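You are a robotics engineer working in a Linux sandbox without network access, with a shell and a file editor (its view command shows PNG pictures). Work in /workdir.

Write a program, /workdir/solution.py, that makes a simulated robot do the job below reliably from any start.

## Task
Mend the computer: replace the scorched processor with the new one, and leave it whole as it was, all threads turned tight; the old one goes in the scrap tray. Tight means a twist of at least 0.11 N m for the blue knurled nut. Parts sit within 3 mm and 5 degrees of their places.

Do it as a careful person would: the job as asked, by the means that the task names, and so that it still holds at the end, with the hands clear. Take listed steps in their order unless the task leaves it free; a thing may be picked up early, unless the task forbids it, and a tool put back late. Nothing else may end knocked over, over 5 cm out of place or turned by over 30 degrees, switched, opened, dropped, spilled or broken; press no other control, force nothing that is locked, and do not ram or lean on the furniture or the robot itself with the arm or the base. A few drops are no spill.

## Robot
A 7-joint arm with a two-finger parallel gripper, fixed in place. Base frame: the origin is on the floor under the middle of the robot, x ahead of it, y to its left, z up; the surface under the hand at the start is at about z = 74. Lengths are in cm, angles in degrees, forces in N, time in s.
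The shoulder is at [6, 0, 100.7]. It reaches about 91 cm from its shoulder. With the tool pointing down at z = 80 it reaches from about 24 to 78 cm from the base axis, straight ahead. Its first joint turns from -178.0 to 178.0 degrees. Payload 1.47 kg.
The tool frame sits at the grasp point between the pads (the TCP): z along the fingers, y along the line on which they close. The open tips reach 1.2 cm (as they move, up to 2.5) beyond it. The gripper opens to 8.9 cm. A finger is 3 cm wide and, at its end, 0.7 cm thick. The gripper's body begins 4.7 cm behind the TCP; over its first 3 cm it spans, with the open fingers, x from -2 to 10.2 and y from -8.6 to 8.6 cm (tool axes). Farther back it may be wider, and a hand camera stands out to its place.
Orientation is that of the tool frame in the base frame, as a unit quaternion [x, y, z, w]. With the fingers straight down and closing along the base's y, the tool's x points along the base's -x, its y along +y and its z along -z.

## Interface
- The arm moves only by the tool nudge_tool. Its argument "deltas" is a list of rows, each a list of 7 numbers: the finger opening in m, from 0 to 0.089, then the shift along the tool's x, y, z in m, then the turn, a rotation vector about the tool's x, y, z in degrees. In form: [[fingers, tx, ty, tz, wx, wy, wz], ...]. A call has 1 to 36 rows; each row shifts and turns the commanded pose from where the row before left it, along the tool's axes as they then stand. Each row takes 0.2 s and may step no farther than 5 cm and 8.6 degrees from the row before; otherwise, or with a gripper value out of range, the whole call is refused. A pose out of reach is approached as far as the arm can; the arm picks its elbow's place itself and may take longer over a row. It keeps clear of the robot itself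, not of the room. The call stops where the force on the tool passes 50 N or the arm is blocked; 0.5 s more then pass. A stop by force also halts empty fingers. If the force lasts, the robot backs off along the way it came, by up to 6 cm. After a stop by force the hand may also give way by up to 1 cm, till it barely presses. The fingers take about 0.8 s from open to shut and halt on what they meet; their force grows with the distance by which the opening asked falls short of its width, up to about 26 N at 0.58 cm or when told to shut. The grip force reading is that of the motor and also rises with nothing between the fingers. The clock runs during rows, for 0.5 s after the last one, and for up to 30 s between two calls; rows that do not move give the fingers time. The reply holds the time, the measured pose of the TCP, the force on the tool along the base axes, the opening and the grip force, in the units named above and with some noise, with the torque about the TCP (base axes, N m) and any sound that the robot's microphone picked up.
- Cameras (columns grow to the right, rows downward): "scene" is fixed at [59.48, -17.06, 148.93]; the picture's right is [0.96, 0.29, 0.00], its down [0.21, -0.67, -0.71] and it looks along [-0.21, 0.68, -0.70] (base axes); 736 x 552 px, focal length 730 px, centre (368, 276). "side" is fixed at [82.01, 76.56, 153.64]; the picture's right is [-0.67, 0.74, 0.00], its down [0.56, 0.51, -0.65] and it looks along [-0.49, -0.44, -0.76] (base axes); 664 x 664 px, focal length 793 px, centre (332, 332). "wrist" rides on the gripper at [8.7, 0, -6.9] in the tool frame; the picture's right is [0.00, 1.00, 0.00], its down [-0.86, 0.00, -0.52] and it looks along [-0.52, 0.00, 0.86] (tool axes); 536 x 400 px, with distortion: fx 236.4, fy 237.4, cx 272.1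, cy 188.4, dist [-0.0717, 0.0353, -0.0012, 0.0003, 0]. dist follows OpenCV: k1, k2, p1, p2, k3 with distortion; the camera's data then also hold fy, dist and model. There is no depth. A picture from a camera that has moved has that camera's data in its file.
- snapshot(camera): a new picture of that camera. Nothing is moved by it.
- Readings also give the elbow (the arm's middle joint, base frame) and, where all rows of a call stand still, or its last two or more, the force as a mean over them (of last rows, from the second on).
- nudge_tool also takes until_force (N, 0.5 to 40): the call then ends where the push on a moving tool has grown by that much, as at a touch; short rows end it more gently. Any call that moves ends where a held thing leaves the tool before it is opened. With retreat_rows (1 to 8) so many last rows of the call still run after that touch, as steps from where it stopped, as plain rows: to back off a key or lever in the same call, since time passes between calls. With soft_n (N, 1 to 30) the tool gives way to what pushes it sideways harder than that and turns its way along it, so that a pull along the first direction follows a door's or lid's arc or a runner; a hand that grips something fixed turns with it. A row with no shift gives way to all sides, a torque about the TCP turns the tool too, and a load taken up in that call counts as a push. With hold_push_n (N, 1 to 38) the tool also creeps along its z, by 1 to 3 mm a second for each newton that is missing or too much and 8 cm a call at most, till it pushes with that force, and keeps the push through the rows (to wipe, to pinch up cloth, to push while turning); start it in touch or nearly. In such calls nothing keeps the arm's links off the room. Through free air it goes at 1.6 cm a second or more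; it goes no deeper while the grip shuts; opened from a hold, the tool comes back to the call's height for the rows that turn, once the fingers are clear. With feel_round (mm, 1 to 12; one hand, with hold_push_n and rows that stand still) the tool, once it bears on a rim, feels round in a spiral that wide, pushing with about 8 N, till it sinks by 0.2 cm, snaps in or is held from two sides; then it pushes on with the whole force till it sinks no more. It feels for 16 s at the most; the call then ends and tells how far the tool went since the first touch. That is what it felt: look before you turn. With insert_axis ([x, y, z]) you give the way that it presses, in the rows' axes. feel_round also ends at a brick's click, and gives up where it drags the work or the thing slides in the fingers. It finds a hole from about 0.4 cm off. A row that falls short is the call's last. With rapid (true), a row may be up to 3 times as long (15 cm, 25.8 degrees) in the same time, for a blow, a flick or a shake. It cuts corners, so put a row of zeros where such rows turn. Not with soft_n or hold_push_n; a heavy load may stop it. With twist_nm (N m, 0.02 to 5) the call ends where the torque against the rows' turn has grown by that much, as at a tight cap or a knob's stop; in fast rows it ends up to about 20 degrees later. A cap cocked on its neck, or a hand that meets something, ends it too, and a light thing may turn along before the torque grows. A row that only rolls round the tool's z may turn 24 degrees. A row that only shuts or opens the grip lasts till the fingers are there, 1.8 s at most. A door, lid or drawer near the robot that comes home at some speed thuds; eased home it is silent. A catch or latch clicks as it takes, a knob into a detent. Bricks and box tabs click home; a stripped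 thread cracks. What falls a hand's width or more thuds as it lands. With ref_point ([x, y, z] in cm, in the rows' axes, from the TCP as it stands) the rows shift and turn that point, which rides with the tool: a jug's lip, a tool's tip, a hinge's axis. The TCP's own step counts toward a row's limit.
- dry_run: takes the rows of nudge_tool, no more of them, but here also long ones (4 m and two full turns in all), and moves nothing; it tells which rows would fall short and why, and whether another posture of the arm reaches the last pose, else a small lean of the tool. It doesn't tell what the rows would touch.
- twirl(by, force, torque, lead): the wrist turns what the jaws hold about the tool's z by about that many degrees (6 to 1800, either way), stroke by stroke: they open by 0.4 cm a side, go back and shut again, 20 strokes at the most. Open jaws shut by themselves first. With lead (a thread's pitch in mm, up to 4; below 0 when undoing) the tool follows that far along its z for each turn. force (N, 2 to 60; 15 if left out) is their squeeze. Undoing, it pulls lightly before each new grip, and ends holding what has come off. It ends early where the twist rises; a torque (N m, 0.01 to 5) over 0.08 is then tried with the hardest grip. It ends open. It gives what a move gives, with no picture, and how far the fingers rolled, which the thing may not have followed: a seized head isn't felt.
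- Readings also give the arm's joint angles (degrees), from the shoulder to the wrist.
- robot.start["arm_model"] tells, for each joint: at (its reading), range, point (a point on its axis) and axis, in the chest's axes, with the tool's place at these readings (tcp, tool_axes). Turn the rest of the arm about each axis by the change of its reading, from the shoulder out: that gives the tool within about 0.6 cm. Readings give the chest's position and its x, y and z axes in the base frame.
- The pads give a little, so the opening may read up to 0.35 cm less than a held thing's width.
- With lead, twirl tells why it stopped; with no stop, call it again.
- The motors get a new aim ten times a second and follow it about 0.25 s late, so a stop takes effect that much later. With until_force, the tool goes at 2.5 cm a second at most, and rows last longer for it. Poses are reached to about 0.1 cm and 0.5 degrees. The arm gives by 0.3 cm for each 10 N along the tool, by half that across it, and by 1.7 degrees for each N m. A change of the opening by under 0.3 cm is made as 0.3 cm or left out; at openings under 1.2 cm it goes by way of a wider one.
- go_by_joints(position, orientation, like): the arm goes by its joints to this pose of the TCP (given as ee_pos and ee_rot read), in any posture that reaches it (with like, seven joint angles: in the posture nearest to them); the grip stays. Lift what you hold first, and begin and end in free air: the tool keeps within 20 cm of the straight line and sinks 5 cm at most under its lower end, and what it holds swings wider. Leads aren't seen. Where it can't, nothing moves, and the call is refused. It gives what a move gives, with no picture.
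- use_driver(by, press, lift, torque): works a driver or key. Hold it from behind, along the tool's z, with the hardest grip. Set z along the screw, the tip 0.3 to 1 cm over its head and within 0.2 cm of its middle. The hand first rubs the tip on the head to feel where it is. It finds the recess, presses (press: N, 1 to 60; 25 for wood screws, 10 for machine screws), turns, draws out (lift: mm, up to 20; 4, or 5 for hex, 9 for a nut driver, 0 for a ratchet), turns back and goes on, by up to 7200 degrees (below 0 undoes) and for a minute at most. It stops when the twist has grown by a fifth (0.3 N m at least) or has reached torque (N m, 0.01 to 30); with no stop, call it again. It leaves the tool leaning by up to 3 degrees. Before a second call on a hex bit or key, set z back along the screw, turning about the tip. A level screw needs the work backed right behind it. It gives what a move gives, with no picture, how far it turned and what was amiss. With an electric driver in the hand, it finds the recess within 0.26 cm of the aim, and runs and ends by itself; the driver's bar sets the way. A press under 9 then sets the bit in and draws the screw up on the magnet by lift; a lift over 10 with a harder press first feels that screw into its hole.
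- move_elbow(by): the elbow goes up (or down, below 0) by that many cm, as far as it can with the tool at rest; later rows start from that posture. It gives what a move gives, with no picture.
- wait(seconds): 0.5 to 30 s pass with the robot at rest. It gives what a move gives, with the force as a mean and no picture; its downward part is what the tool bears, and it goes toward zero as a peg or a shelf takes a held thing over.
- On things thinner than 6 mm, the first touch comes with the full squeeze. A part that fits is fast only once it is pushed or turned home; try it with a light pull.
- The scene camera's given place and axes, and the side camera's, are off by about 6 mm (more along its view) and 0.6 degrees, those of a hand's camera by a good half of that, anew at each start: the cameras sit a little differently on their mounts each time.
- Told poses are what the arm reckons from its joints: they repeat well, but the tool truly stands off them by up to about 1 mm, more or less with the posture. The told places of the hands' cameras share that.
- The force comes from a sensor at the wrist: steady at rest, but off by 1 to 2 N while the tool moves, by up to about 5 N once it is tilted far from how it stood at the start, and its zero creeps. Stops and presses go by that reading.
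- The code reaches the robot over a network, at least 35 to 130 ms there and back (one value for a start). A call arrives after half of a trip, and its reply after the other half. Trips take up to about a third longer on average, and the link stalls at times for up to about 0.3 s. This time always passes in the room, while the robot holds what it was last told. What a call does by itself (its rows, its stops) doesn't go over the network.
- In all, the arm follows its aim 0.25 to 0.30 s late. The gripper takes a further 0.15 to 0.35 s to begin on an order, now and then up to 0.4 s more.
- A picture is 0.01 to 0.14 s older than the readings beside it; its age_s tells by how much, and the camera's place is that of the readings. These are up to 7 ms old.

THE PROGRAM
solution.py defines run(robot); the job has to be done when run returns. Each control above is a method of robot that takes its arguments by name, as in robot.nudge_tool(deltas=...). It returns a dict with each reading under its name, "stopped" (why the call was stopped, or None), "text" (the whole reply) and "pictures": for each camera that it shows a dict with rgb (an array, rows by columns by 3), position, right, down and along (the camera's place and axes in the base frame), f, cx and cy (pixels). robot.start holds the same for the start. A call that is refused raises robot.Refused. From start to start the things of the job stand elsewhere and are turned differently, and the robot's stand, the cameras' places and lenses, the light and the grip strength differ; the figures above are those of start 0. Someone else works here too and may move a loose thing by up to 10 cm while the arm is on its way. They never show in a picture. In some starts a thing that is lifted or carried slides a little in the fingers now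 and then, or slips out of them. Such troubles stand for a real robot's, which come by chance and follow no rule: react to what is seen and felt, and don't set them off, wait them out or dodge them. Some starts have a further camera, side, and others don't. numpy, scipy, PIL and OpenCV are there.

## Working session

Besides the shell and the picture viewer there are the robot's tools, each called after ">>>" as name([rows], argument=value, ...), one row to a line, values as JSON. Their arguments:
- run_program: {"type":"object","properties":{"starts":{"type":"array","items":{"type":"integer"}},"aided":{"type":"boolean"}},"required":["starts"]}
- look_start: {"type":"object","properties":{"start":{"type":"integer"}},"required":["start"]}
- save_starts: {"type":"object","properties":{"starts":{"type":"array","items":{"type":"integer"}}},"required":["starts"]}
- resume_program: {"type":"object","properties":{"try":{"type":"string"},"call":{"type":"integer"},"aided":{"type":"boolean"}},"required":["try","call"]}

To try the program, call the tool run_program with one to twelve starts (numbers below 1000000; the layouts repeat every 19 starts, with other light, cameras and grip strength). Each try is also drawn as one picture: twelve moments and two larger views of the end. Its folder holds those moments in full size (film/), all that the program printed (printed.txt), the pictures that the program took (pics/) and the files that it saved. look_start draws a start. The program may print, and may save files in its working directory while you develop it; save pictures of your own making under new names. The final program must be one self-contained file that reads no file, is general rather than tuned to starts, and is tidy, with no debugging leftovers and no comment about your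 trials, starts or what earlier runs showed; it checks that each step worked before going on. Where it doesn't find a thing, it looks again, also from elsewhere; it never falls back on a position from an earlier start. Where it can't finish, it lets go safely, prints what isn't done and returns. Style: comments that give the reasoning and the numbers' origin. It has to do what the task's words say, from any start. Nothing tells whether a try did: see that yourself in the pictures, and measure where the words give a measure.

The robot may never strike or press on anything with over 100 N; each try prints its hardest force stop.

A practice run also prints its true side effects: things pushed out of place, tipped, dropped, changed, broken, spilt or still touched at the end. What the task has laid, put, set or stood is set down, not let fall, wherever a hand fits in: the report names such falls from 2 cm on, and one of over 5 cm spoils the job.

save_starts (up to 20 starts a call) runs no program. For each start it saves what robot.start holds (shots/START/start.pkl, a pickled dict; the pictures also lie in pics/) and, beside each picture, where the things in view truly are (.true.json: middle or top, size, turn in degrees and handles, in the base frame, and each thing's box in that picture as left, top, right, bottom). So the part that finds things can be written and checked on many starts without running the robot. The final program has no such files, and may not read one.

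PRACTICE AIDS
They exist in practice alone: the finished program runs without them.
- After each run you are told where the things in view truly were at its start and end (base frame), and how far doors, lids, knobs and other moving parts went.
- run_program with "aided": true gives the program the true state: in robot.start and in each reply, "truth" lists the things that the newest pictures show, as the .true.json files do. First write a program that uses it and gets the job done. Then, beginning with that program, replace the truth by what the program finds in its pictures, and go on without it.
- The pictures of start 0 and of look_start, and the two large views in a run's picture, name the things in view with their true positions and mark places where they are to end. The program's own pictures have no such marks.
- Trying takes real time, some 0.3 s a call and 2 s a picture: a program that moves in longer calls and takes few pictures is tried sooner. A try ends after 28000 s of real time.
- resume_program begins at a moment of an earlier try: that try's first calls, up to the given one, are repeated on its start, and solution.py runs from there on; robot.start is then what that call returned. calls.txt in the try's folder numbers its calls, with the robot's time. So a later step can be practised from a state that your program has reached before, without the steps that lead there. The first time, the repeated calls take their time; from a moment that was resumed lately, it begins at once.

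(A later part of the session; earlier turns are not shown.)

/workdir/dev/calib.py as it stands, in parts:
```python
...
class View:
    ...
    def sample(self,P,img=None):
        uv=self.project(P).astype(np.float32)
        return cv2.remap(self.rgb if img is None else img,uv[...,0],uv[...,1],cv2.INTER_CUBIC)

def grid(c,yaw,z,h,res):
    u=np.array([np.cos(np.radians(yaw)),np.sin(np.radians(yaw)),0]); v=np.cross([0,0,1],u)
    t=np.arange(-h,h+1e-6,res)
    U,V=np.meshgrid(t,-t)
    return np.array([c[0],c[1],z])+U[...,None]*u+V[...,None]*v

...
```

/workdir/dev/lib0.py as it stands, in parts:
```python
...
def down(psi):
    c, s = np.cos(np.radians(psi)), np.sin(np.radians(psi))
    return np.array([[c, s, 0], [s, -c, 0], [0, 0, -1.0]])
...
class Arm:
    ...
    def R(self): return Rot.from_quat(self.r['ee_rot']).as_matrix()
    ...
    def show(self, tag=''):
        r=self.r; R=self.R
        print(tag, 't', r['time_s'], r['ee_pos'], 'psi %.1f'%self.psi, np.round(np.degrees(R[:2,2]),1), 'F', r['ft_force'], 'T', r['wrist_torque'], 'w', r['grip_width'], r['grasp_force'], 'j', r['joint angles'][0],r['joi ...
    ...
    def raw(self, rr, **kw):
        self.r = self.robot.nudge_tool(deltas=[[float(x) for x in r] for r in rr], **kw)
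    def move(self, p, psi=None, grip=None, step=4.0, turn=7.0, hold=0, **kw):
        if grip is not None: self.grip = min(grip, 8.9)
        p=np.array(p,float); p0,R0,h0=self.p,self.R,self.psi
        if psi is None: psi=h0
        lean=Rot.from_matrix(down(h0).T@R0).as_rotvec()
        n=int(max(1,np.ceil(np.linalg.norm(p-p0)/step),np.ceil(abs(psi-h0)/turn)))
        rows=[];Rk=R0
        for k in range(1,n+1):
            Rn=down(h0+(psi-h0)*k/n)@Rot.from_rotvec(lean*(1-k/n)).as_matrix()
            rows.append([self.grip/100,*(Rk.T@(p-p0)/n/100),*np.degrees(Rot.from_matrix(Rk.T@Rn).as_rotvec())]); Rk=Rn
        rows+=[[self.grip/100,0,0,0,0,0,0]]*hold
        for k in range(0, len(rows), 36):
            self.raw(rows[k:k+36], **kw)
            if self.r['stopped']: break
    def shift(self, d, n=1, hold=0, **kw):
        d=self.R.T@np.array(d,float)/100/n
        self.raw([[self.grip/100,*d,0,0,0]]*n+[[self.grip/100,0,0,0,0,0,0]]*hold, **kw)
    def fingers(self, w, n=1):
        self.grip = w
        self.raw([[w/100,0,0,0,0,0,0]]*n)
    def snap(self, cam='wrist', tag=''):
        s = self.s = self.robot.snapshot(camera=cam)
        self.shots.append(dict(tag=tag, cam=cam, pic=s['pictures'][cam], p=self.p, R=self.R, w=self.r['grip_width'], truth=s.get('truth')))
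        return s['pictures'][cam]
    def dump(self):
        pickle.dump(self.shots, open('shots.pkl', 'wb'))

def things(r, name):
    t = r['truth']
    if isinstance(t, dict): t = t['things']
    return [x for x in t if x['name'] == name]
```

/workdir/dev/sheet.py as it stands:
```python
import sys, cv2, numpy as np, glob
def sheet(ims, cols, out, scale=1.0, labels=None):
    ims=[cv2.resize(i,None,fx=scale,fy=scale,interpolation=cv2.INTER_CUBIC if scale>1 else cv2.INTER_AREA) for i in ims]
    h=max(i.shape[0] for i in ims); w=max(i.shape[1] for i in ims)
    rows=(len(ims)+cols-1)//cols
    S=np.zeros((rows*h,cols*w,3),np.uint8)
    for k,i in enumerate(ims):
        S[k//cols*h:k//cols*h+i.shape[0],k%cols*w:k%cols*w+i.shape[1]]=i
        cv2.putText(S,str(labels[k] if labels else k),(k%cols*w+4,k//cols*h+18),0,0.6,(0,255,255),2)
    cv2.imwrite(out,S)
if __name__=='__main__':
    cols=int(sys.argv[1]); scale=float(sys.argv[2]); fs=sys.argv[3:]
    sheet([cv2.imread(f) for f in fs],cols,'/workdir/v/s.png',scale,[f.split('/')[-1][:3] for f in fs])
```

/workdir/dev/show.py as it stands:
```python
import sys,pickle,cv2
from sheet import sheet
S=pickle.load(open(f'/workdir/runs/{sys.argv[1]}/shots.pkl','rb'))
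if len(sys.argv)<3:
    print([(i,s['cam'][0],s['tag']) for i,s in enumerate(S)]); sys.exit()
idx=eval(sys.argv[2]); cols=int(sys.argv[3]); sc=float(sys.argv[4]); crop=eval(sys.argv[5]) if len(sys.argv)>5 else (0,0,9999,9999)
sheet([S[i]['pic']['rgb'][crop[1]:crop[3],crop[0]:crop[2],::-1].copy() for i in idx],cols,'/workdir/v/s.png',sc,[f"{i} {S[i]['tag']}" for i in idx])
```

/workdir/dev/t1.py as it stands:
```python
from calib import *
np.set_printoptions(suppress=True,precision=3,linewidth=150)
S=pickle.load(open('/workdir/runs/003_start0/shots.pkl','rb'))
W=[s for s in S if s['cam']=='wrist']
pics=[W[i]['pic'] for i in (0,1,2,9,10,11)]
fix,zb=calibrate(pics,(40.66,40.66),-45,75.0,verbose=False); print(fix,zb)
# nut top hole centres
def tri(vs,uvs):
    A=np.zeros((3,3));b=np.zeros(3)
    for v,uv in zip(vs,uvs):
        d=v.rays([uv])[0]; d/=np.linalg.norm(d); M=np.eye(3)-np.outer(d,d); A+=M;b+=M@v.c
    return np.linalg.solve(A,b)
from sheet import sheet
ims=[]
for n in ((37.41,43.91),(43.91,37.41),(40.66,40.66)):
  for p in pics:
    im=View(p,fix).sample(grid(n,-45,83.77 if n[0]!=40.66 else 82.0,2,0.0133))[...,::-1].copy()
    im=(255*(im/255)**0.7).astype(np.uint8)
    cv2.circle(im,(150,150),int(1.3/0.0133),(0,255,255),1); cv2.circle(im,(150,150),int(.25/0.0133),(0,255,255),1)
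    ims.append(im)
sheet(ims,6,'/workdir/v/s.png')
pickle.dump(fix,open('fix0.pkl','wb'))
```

View /workdir/v/s.png

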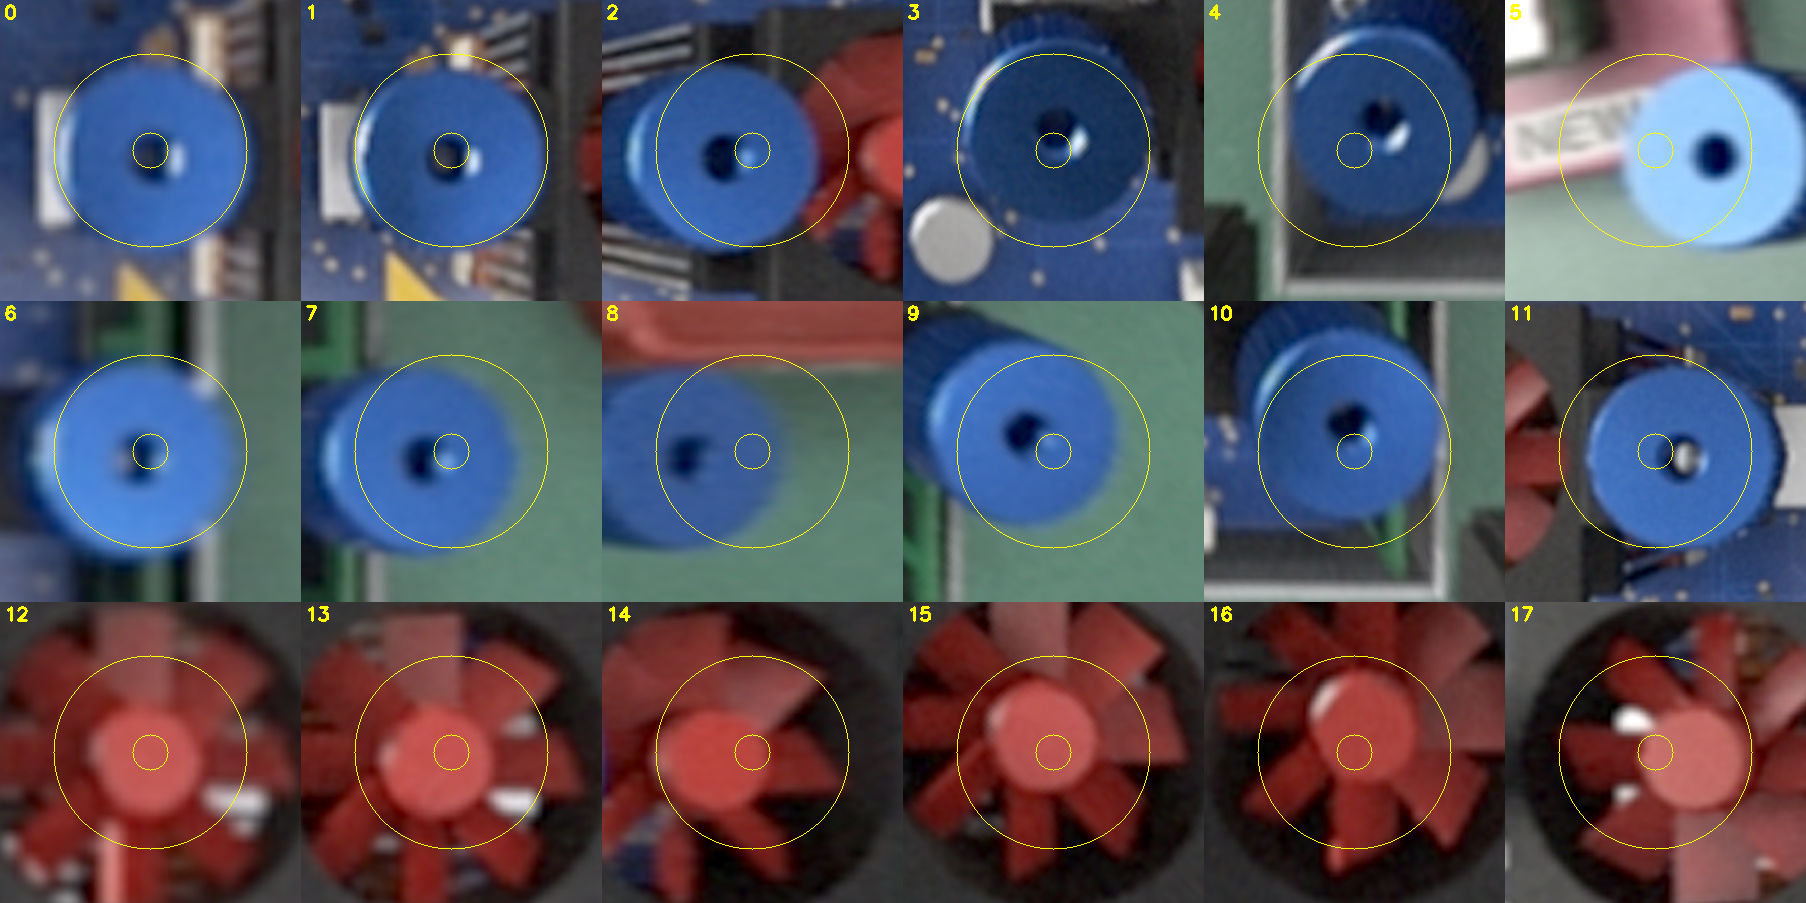

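```bash
cd /workdir/dev; sed -i 's/-45,75.0,verbose/-45,75.6,verbose/; s/for n in ((37.41,43.91),(43.91,37.41),(40.66,40.66))/for n in ((37.48,43.85),(43.98,37.35))/' t1.py; python3 t1.py; cp ../v/s.png ../v/s1.png; cat > t2.py <<'EOF'
from calib import *
from sheet import sheet
fix=pickle.load(open('fix0.pkl','rb'))
S=pickle.load(open('/workdir/runs/006_start0/shots.pkl','rb'))
ims=[]
res=0.01
for z in (77.0,76.6):
  for i in (29,30,31):
    im=View(S[i]['pic'],fix).sample(grid((40.72,40.6),-45,z,3.1,res))[...,::-1].copy()
    for k in np.arange(-3,3.1,0.5):
        for l in np.arange(-3,3.1,0.5): cv2.circle(im,(int(round((k+3.1)/res)),int(round((l+3.1)/res))),2,(0,0,255) if k%1==0 and l%1==0 else (255,255,0),-1)
    ims.append(im)
sheet(ims,3,'/workdir/v/s.png')
EOF
python3 t2.py
```

```text
[-0.048  0.222  0.24  -0.045 -0.311  0.045  0.     0.     0.   ] 75.59999586323154
```

View /workdir/v/s1.png

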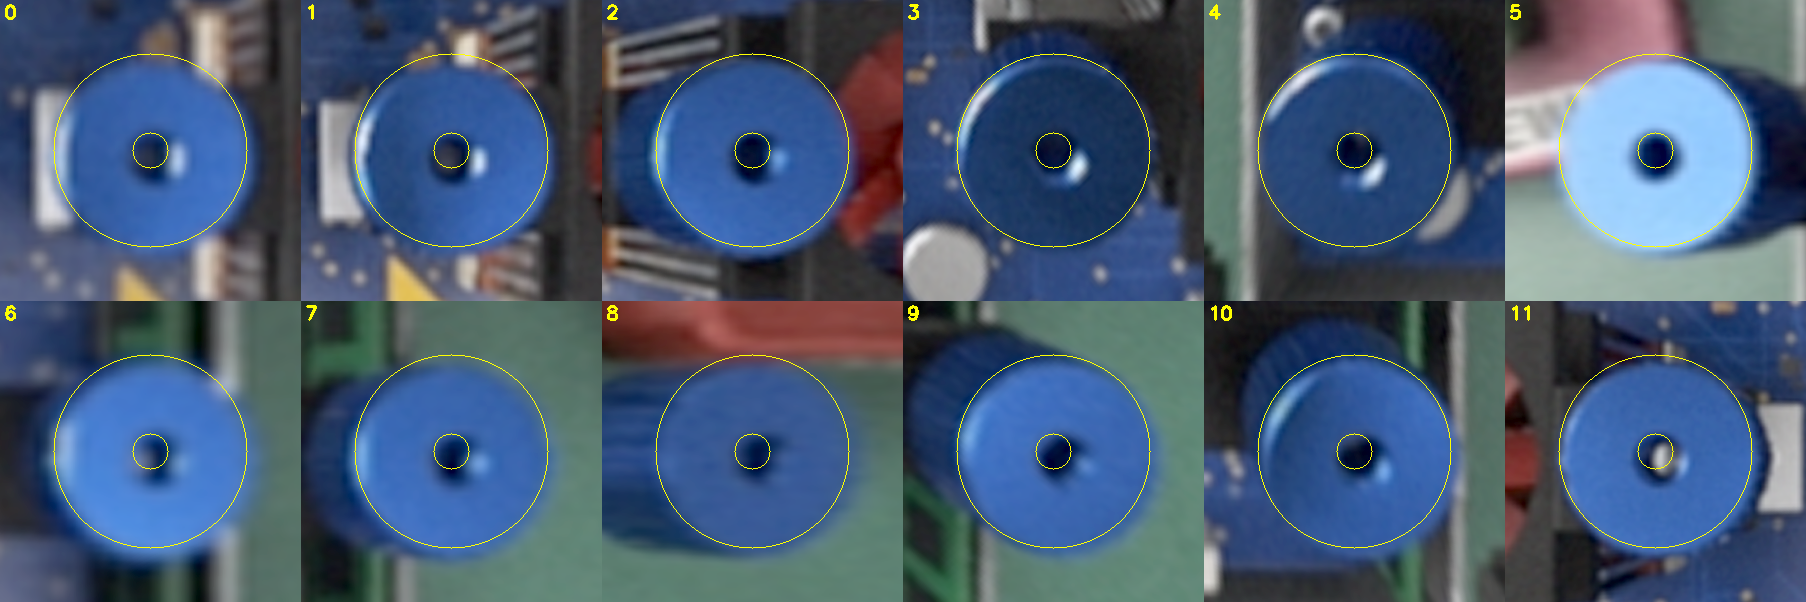

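View /workdir/v/s.png

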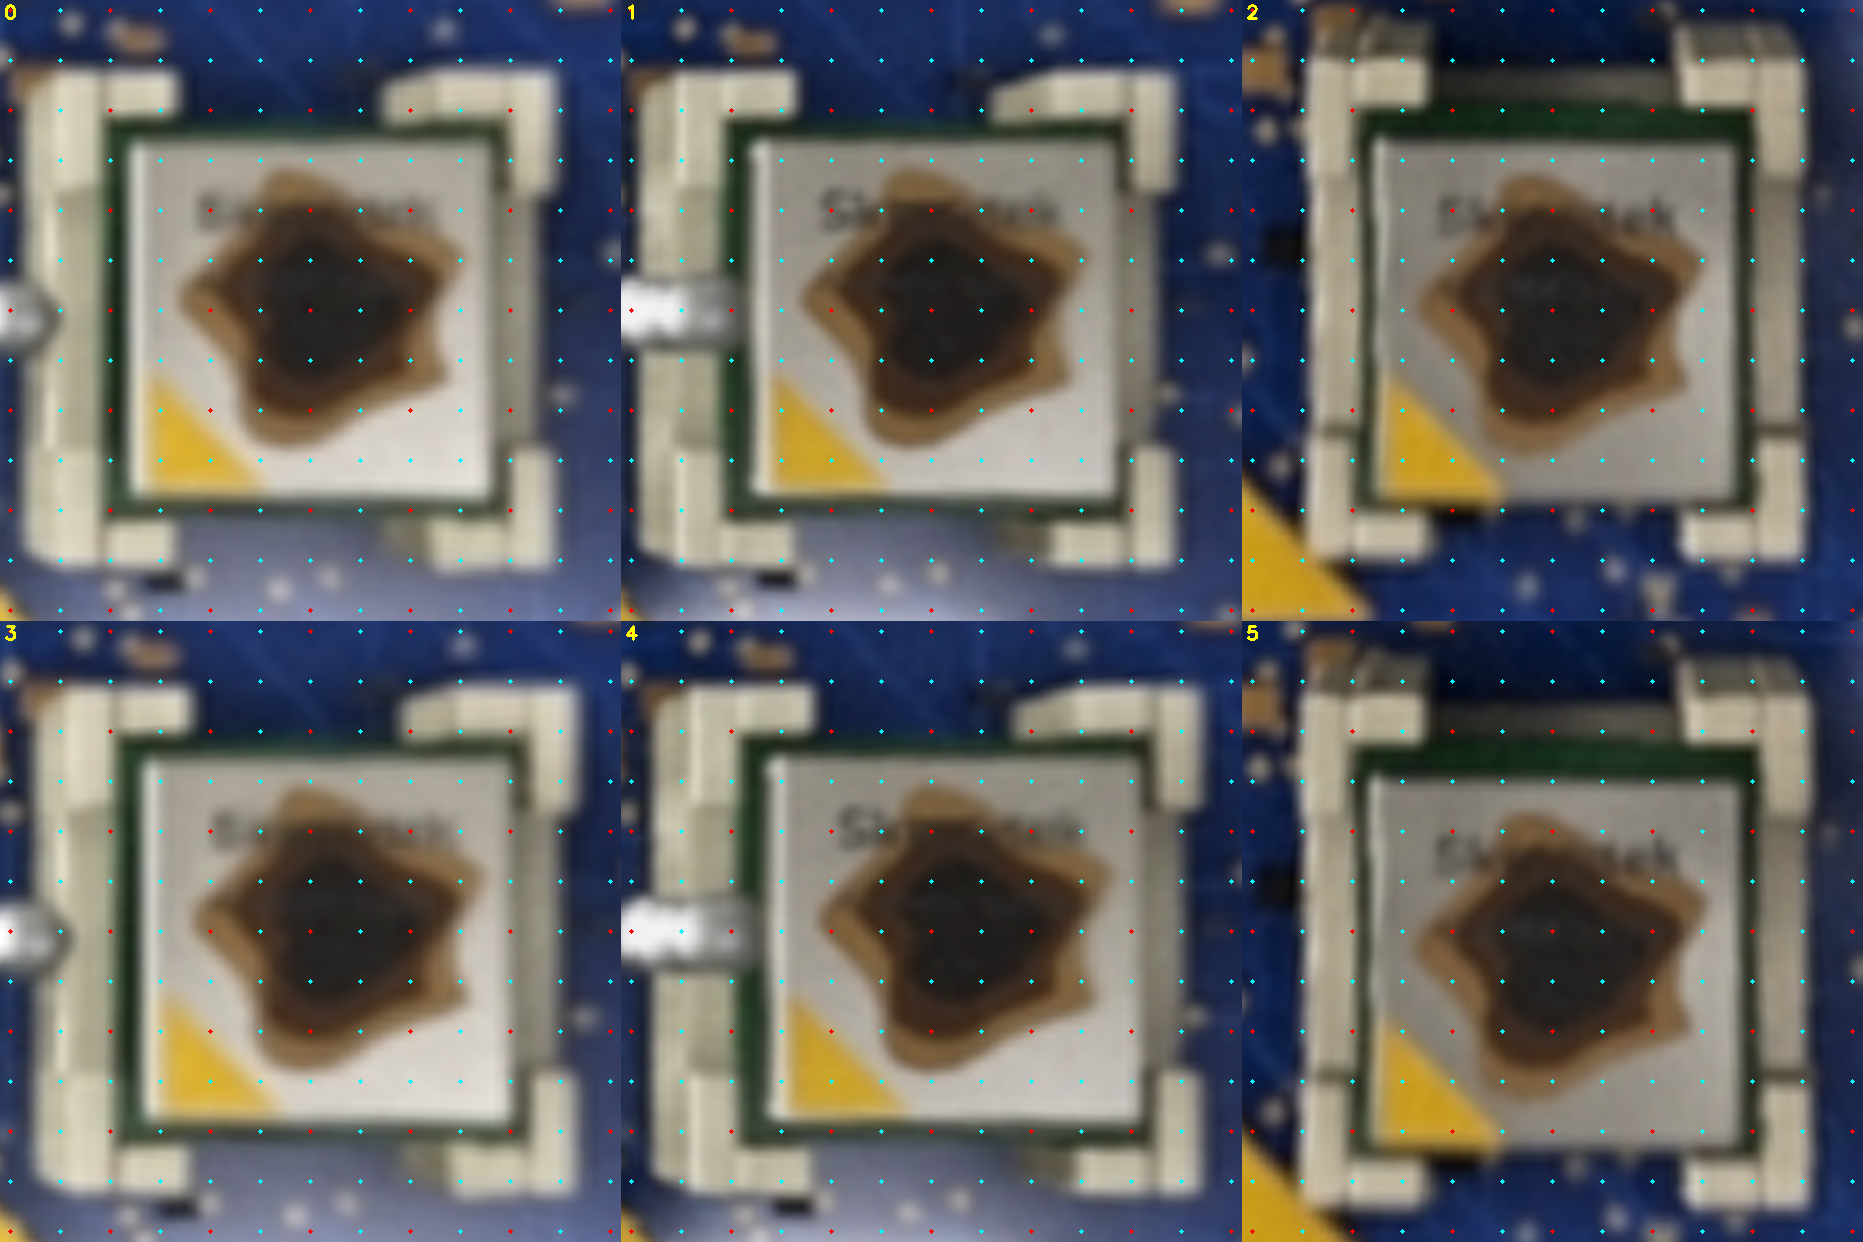

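```bash
cd /workdir && tail -2 runs/006_start0/calls.txt; python3 - <<'EOF'
s=open('dev/lib0.py').read()
s=s.replace("def move(self, p, psi=None, grip=None, step=4.0, turn=7.0, hold=0, **kw):","def move(self, p, psi=None, grip=None, step=4.0, turn=7.0, hold=0, lean_to=0, **kw):")
s=s.replace("n=int(max(1,np.ceil(np.linalg.norm(p-p0)/step),np.ceil(abs(psi-h0)/turn)))","L=np.radians([0,lean_to,0])\n        n=int(max(1,np.ceil(np.linalg.norm(p-p0)/step),np.ceil((abs(psi-h0)+np.degrees(np.linalg.norm(L-lean)))/turn)))")
s=s.replace("Rot.from_rotvec(lean*(1-k/n))","Rot.from_rotvec(lean*(1-k/n)+L*k/n)")
open('dev/lib0.py','w').write(s)
EOF
cat > dev/e5.py <<'EOF'
def run(robot):
    a = Arm(robot)
    c = np.array([40.72,40.60]); yaw = -45
    u = np.array([np.cos(np.radians(yaw)), np.sin(np.radians(yaw)), 0]); v = np.cross([0,0,1], u)
    def P(x, y, z): return np.array([c[0], c[1], z]) + x*u + y*v
    psi = yaw + 180
    def touch(tag, d=1.0, f=3):
        a.shift([0,0,-d],n=int(d/0.05),until_force=f); a.raw([[a.grip/100,0,0,0,0,0,0]]*3); a.show(tag)
    a.move(P(0,0,88),psi,grip=2.0); a.move(P(0,0,80.0),psi,step=2,hold=2); a.show('above'); a.snap(tag='w2 above'); a.snap('side')
    touch('top of cpu w2'); a.shift([0,0,0.6]); a.fingers(4.5); a.move(P(0,0,79.8),psi,hold=2)
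    touch('posts w4.5'); a.snap(tag='on posts')
    a.move(P(0,0,82),psi,hold=1); a.fingers(6.0); a.move(P(0,0,79),psi,hold=1); a.snap(tag='outside'); touch('board w6',1.6)
    a.move(P(0,0,81),psi,step=1); a.fingers(4.8)
    # lean: camera side up
    L=15; t=np.radians(L); R=down(psi)@Rot.from_rotvec([0,t,0]).as_matrix(); print(R.round(2))
    corner=np.array([-1.5,0,2.385])
    def T(x,z): return P(x,0,z)-R@corner
    a.move(T(0.85,78.5),psi,lean_to=L,hold=2); a.show('lean'); a.snap(tag='lean'); a.snap('side'); a.snap('scene')
    a.move(T(0.85,77.0),psi,lean_to=L,hold=2,step=0.5,until_force=4); a.show('lean2'); 
    touch('lean touch',1.2); print('corner',a.p+a.R@np.array([-1.5,0,2.29]),P(0.85,0,0)); a.snap(tag='lean touch'); a.snap('side')
    a.shift([0,0,0.15],hold=2); a.fingers(3.0); a.show('grip'); a.snap(tag='grip')
    a.shift([0,0,1],n=5,hold=2); a.show('lift'); a.snap(tag='lift'); print(things(a.s,'scorched processor'))
    a.shift([0,0,7],n=4,hold=2); a.show('lift'); a.snap(tag='lift'); print(things(a.s,'scorched processor')); a.snap('side')
    a.dump()
EOF
cat dev/lib0.py dev/e5.py > solution.py
```

```text
206 323.1 s snapshot
207 323.1 s snapshot
```

>>> resume_program(try="006_start0", call=207, aided=true)

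```text
start 0: the program ran to its end; ended at 366 s after 37 calls; force stops 1, the hardest at 50 N; side effects: none; picture: runs/007_start0/film.png
truly, at the start (base frame, cm): new processor middle [29.5, 57.1, 76.1], turned -33.0 degrees; finned cooling block middle [40.7, 40.7, 78.7], turned -45.0 degrees; processor fan middle [40.7, 40.7, 81.3], turned -45.0 degrees; blue knurled nut middle [37.4, 43.9, 83.0], turned -45.0 degrees; blue knurled nut middle [43.9, 37.4, 83.0], turned -45.0 degrees; scrap tray top [61.8, 30.0, 74.4], turned -45.0 degrees; processor carrier middle [29.5, 57.1, 74.9], turned -33.0 degrees
truly, at the end (base frame, cm): new processor middle [29.5, 57.1, 76.1], turned -33.0 degrees; finned cooling block middle [44.1, 42.9, 78.7], turned -36.0 degrees; processor fan middle [46.9, 44.8, 81.3], turned -75.0 degrees; blue knurled nut middle [13.4, 44.6, 74.7], turned -179.0 degrees; blue knurled nut middle [48.0, 40.2, 83.1], turned -34.0 degrees; scrap tray top [61.8, 30.0, 74.4], turned -45.0 degrees; open computer case middle [44.2, 42.9, 78.6], turned -35.0 degrees; processor carrier middle [29.5, 57.1, 74.9], turned -33.0 degrees; scrap tray middle [61.8, 30.0, 75.2], turned -45.0 degrees; computer leaflet middle [63.9, 58.1, 87.3], turned -31.0 degrees
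above t 332.0 [40.83, 40.56, 80.87] psi 134.7 [0.4 0.3] F [-3.5, -6.7, 5.7] T [0.05, 0.06, 0.06] w 2.36 0.0 j 54.2 -87.3 stopped in row 7: the force on the tool passed its limit at 50 N (the readings are from after the stop); the commanded pose is now the measured one
top of cpu w2 t 334.4 [40.86, 40.58, 80.97] psi 134.8 [0.4 0.1] F [-2.7, -3.4, 3.8] T [0.04, 0.0, 0.04] w 2.09 0.1 j 54.2 -87.3 
posts w4.5 t 342.2 [41.17, 41.1, 80.63] psi 134.7 [0.8 0.9] F [-0.1, -0.8, 4.0] T [0.08, 0.06, 0.01] w 4.79 0.5 j 53.7 -87.4 
board w6 t 349.2 [41.28, 41.19, 80.15] psi 134.7 [1.3 1.6] F [0.0, -0.9, 3.8] T [0.06, 0.06, 0.0] w 6.27 0.1 j 53.1 -87.1 
[[-0.68  0.71 -0.18]
 [ 0.68  0.71  0.18]
 [ 0.26  0.   -0.97]]
lean t 353.9 [40.8, 40.54, 81.23] psi 134.7 [-10.2  10.4] F [1.7, -0.5, 5.8] T [0.14, -0.02, -0.02] w 5.09 2.1 j 41.6 -104.0 
lean2 t 355.3 [40.86, 40.68, 81.07] psi 134.9 [-9.8 10.7] F [-0.4, -1.8, 3.4] T [0.07, 0.04, 0.02] w 5.05 0.0 j 41.5 -104.1 stopped in row 3: the force on the tool changed by as much as was asked; the commanded pose now lies on the row's line, as far along as the tool got
lean touch t 359.3 [40.88, 40.72, 81.07] psi 134.9 [-9.8 10.8] F [-0.3, -1.2, 4.4] T [0.12, 0.0, 0.01] w 5.09 0.3 j 41.3 -104.1 
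corner [41.51407484 40.12572488 78.47406352] [41.32104076 39.99895924  0.        ]
grip t 362.1 [41.13, 40.85, 81.54] psi 134.9 [-9.3 10.9] F [2.8, 0.2, 7.2] T [0.11, -0.02, 0.04] w 3.23 2.0 j 41.5 -103.6 
lift t 364.2 [40.86, 40.62, 81.99] psi 134.8 [-9.8 10.6] F [0.4, -2.6, 2.1] T [-0.01, 0.09, 0.03] w 3.04 0.1 j 41.3 -103.4 
[]
lift t 366.1 [40.83, 40.69, 88.91] psi 134.8 [-9.8 10.6] F [0.4, -0.4, 0.5] T [0.06, 0.04, 0.01] w 2.96 0.1 j 40.7 -100.2 
[]
```

```bash
cd /workdir; cut -c1-160 runs/007_start0/printed.txt | head -8; cd dev; python3 show.py 007_start0
```

```text
above t 332.0 [40.83, 40.56, 80.87] psi 134.7 [0.4 0.3] F [-3.5, -6.7, 5.7] T [0.05, 0.06, 0.06] w 2.36 0.0 j 54.2 -87.3 stopped in row 7: the force on the tool
top of cpu w2 t 334.4 [40.86, 40.58, 80.97] psi 134.8 [0.4 0.1] F [-2.7, -3.4, 3.8] T [0.04, 0.0, 0.04] w 2.09 0.1 j 54.2 -87.3 
posts w4.5 t 342.2 [41.17, 41.1, 80.63] psi 134.7 [0.8 0.9] F [-0.1, -0.8, 4.0] T [0.08, 0.06, 0.01] w 4.79 0.5 j 53.7 -87.4 
board w6 t 349.2 [41.28, 41.19, 80.15] psi 134.7 [1.3 1.6] F [0.0, -0.9, 3.8] T [0.06, 0.06, 0.0] w 6.27 0.1 j 53.1 -87.1 
[[-0.68  0.71 -0.18]
 [ 0.68  0.71  0.18]
 [ 0.26  0.   -0.97]]
lean t 353.9 [40.8, 40.54, 81.23] psi 134.7 [-10.2  10.4] F [1.7, -0.5, 5.8] T [0.14, -0.02, -0.02] w 5.09 2.1 j 41.6 -104.0 
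[(0, 'w', 'w2 above'), (1, 's', ''), (2, 'w', 'on posts'), (3, 'w', 'outside'), (4, 'w', 'lean'), (5, 's', ''), (6, 's', ''), (7, 'w', 'lean touch'), (8, 's', ''), (9, 'w', 'grip'), (10, 'w', 'lift'), (11, 'w', 'lift'), (12, 's', '')]
```

View /workdir/runs/007_start0/film.png

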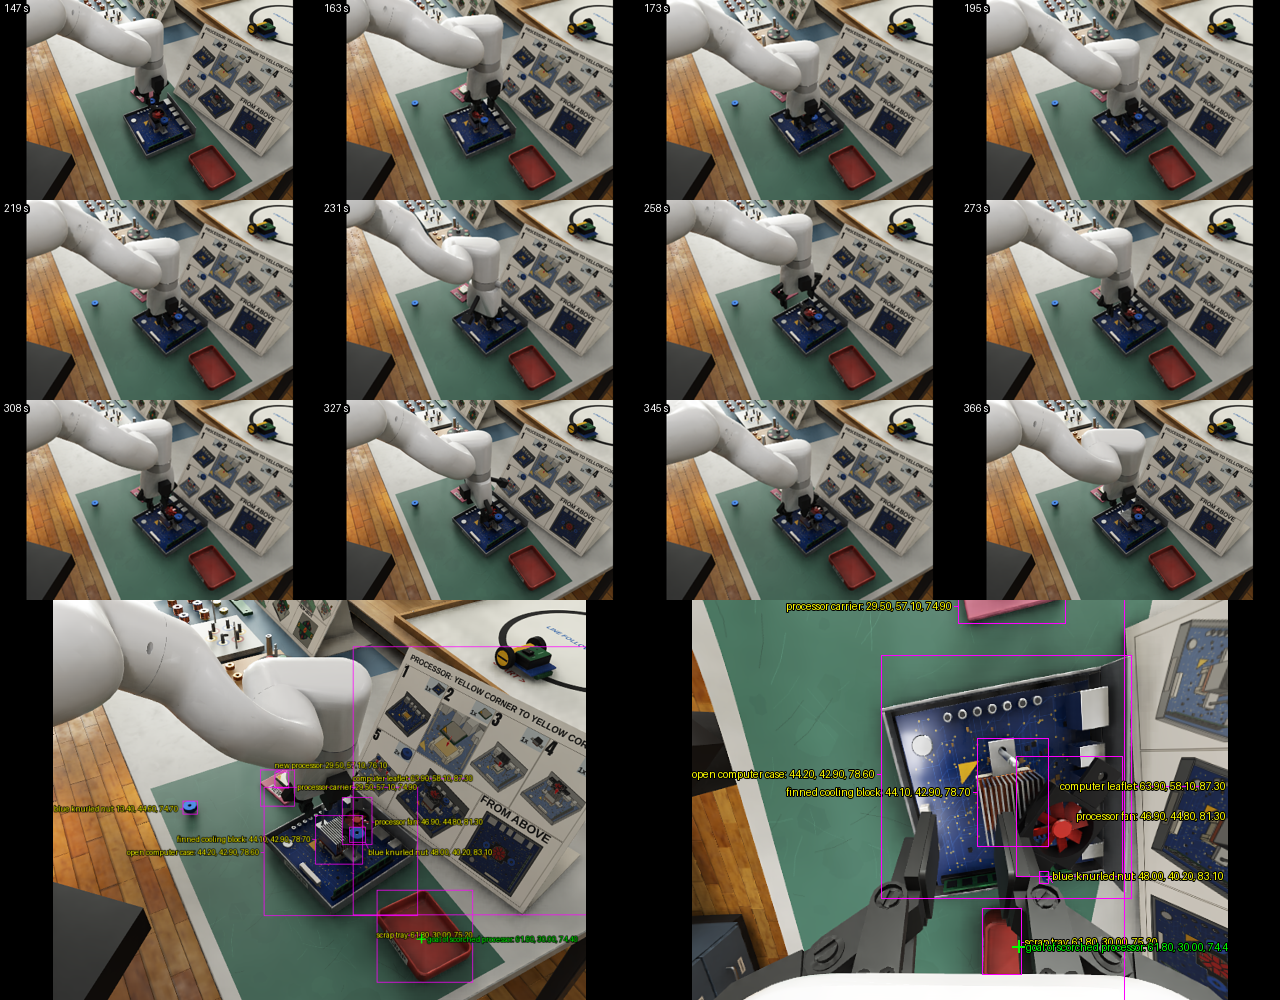

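```bash
cd /workdir && ls runs/007_start0 runs/007_start0/film; diff <(cut -d' ' -f1,2,4 runs/006_start0/calls.txt) <(cut -d' ' -f1,2,4 runs/007_start0/calls.txt) | head -12; sed -n '84,90p' runs/007_start0/calls.txt;  sed -n '84,90p' runs/006_start0/calls.txt
```

```text
runs/007_start0:
calls.txt
film
film.png
pics
printed.txt
shots.pkl
solution.py

runs/007_start0/film:
00_147s.png
01_163s.png
02_173s.png
03_195s.png
04_219s.png
05_231s.png
06_258s.png
07_273s.png
08_308s.png
09_327s.png
10_345s.png
11_366s.png
90,114c90,114
< 90 152.8 nudge_tool
< 91 154.7 nudge_tool
< 92 154.8 snapshot
< 93 156.3 nudge_tool
< 94 157.5 nudge_tool
< 95 157.6 snapshot
< 96 159.0 nudge_tool
< 97 159.1 snapshot
< 98 160.1 nudge_tool
< 99 162.4 nudge_tool
< 100 164.4 nudge_tool
84 146.6 s nudge_tool
85 147.8 s nudge_tool
86 149.5 s nudge_tool
87 149.5 s snapshot
88 150.8 s nudge_tool
89 150.9 s snapshot
90 152.7 s nudge_tool
84 146.6 s nudge_tool
85 147.8 s nudge_tool
86 149.5 s nudge_tool
87 149.5 s snapshot
88 150.8 s nudge_tool
89 150.9 s snapshot
90 152.8 s nudge_tool
```

```bash
cd /workdir && cat > dev/e6.py <<'EOF'
def run(robot):
    a = Arm(robot)
    fan = things(robot.start, 'processor fan')[0]
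    cpu = things(robot.start, 'new processor')[0]
    tray = things(robot.start, 'scrap tray')[0]
    c = np.array(fan['centre']); yaw = fan['yaw']
    u = np.array([np.cos(np.radians(yaw)), np.sin(np.radians(yaw)), 0]); v = np.cross([0,0,1], u)
    def P(x, y, z): return np.array([c[0], c[1], z]) + x*u + y*v
    psi = yaw + 180
    az=np.degrees(np.arctan2(c[1],c[0]-6))
    a.move(P(0,0,101), az+90, hold=2, turn=8); a.show('high'); a.snap(tag='high')
    a.move(P(0,0,89), psi-180, hold=2, turn=8); a.show('v'); a.snap(tag='c0')
    a.move(P(0,0,91), psi-90, hold=2, turn=8); a.show('v'); a.snap(tag='c1')
    a.move(P(0,0,89), psi, hold=2, turn=8); a.show('v'); a.snap(tag='c2')
    t=np.array(tray['top']); t[2]=92
    a.move(t, psi, hold=2); a.show('tray'); a.snap(tag='tray')
    t=np.array(cpu['centre']); t[2]=92
    a.move(t, psi, hold=2); a.show('cpu'); a.snap(tag='cpu high')
    t[2]=82.5
    a.move(t, cpu['yaw']+180, hold=2, lean_to=15, grip=5.5); a.show('cpu'); a.snap(tag='cpu low')
    a.dump()
EOF
cat dev/lib0.py dev/e6.py > solution.py
```

```text
(no output)
```

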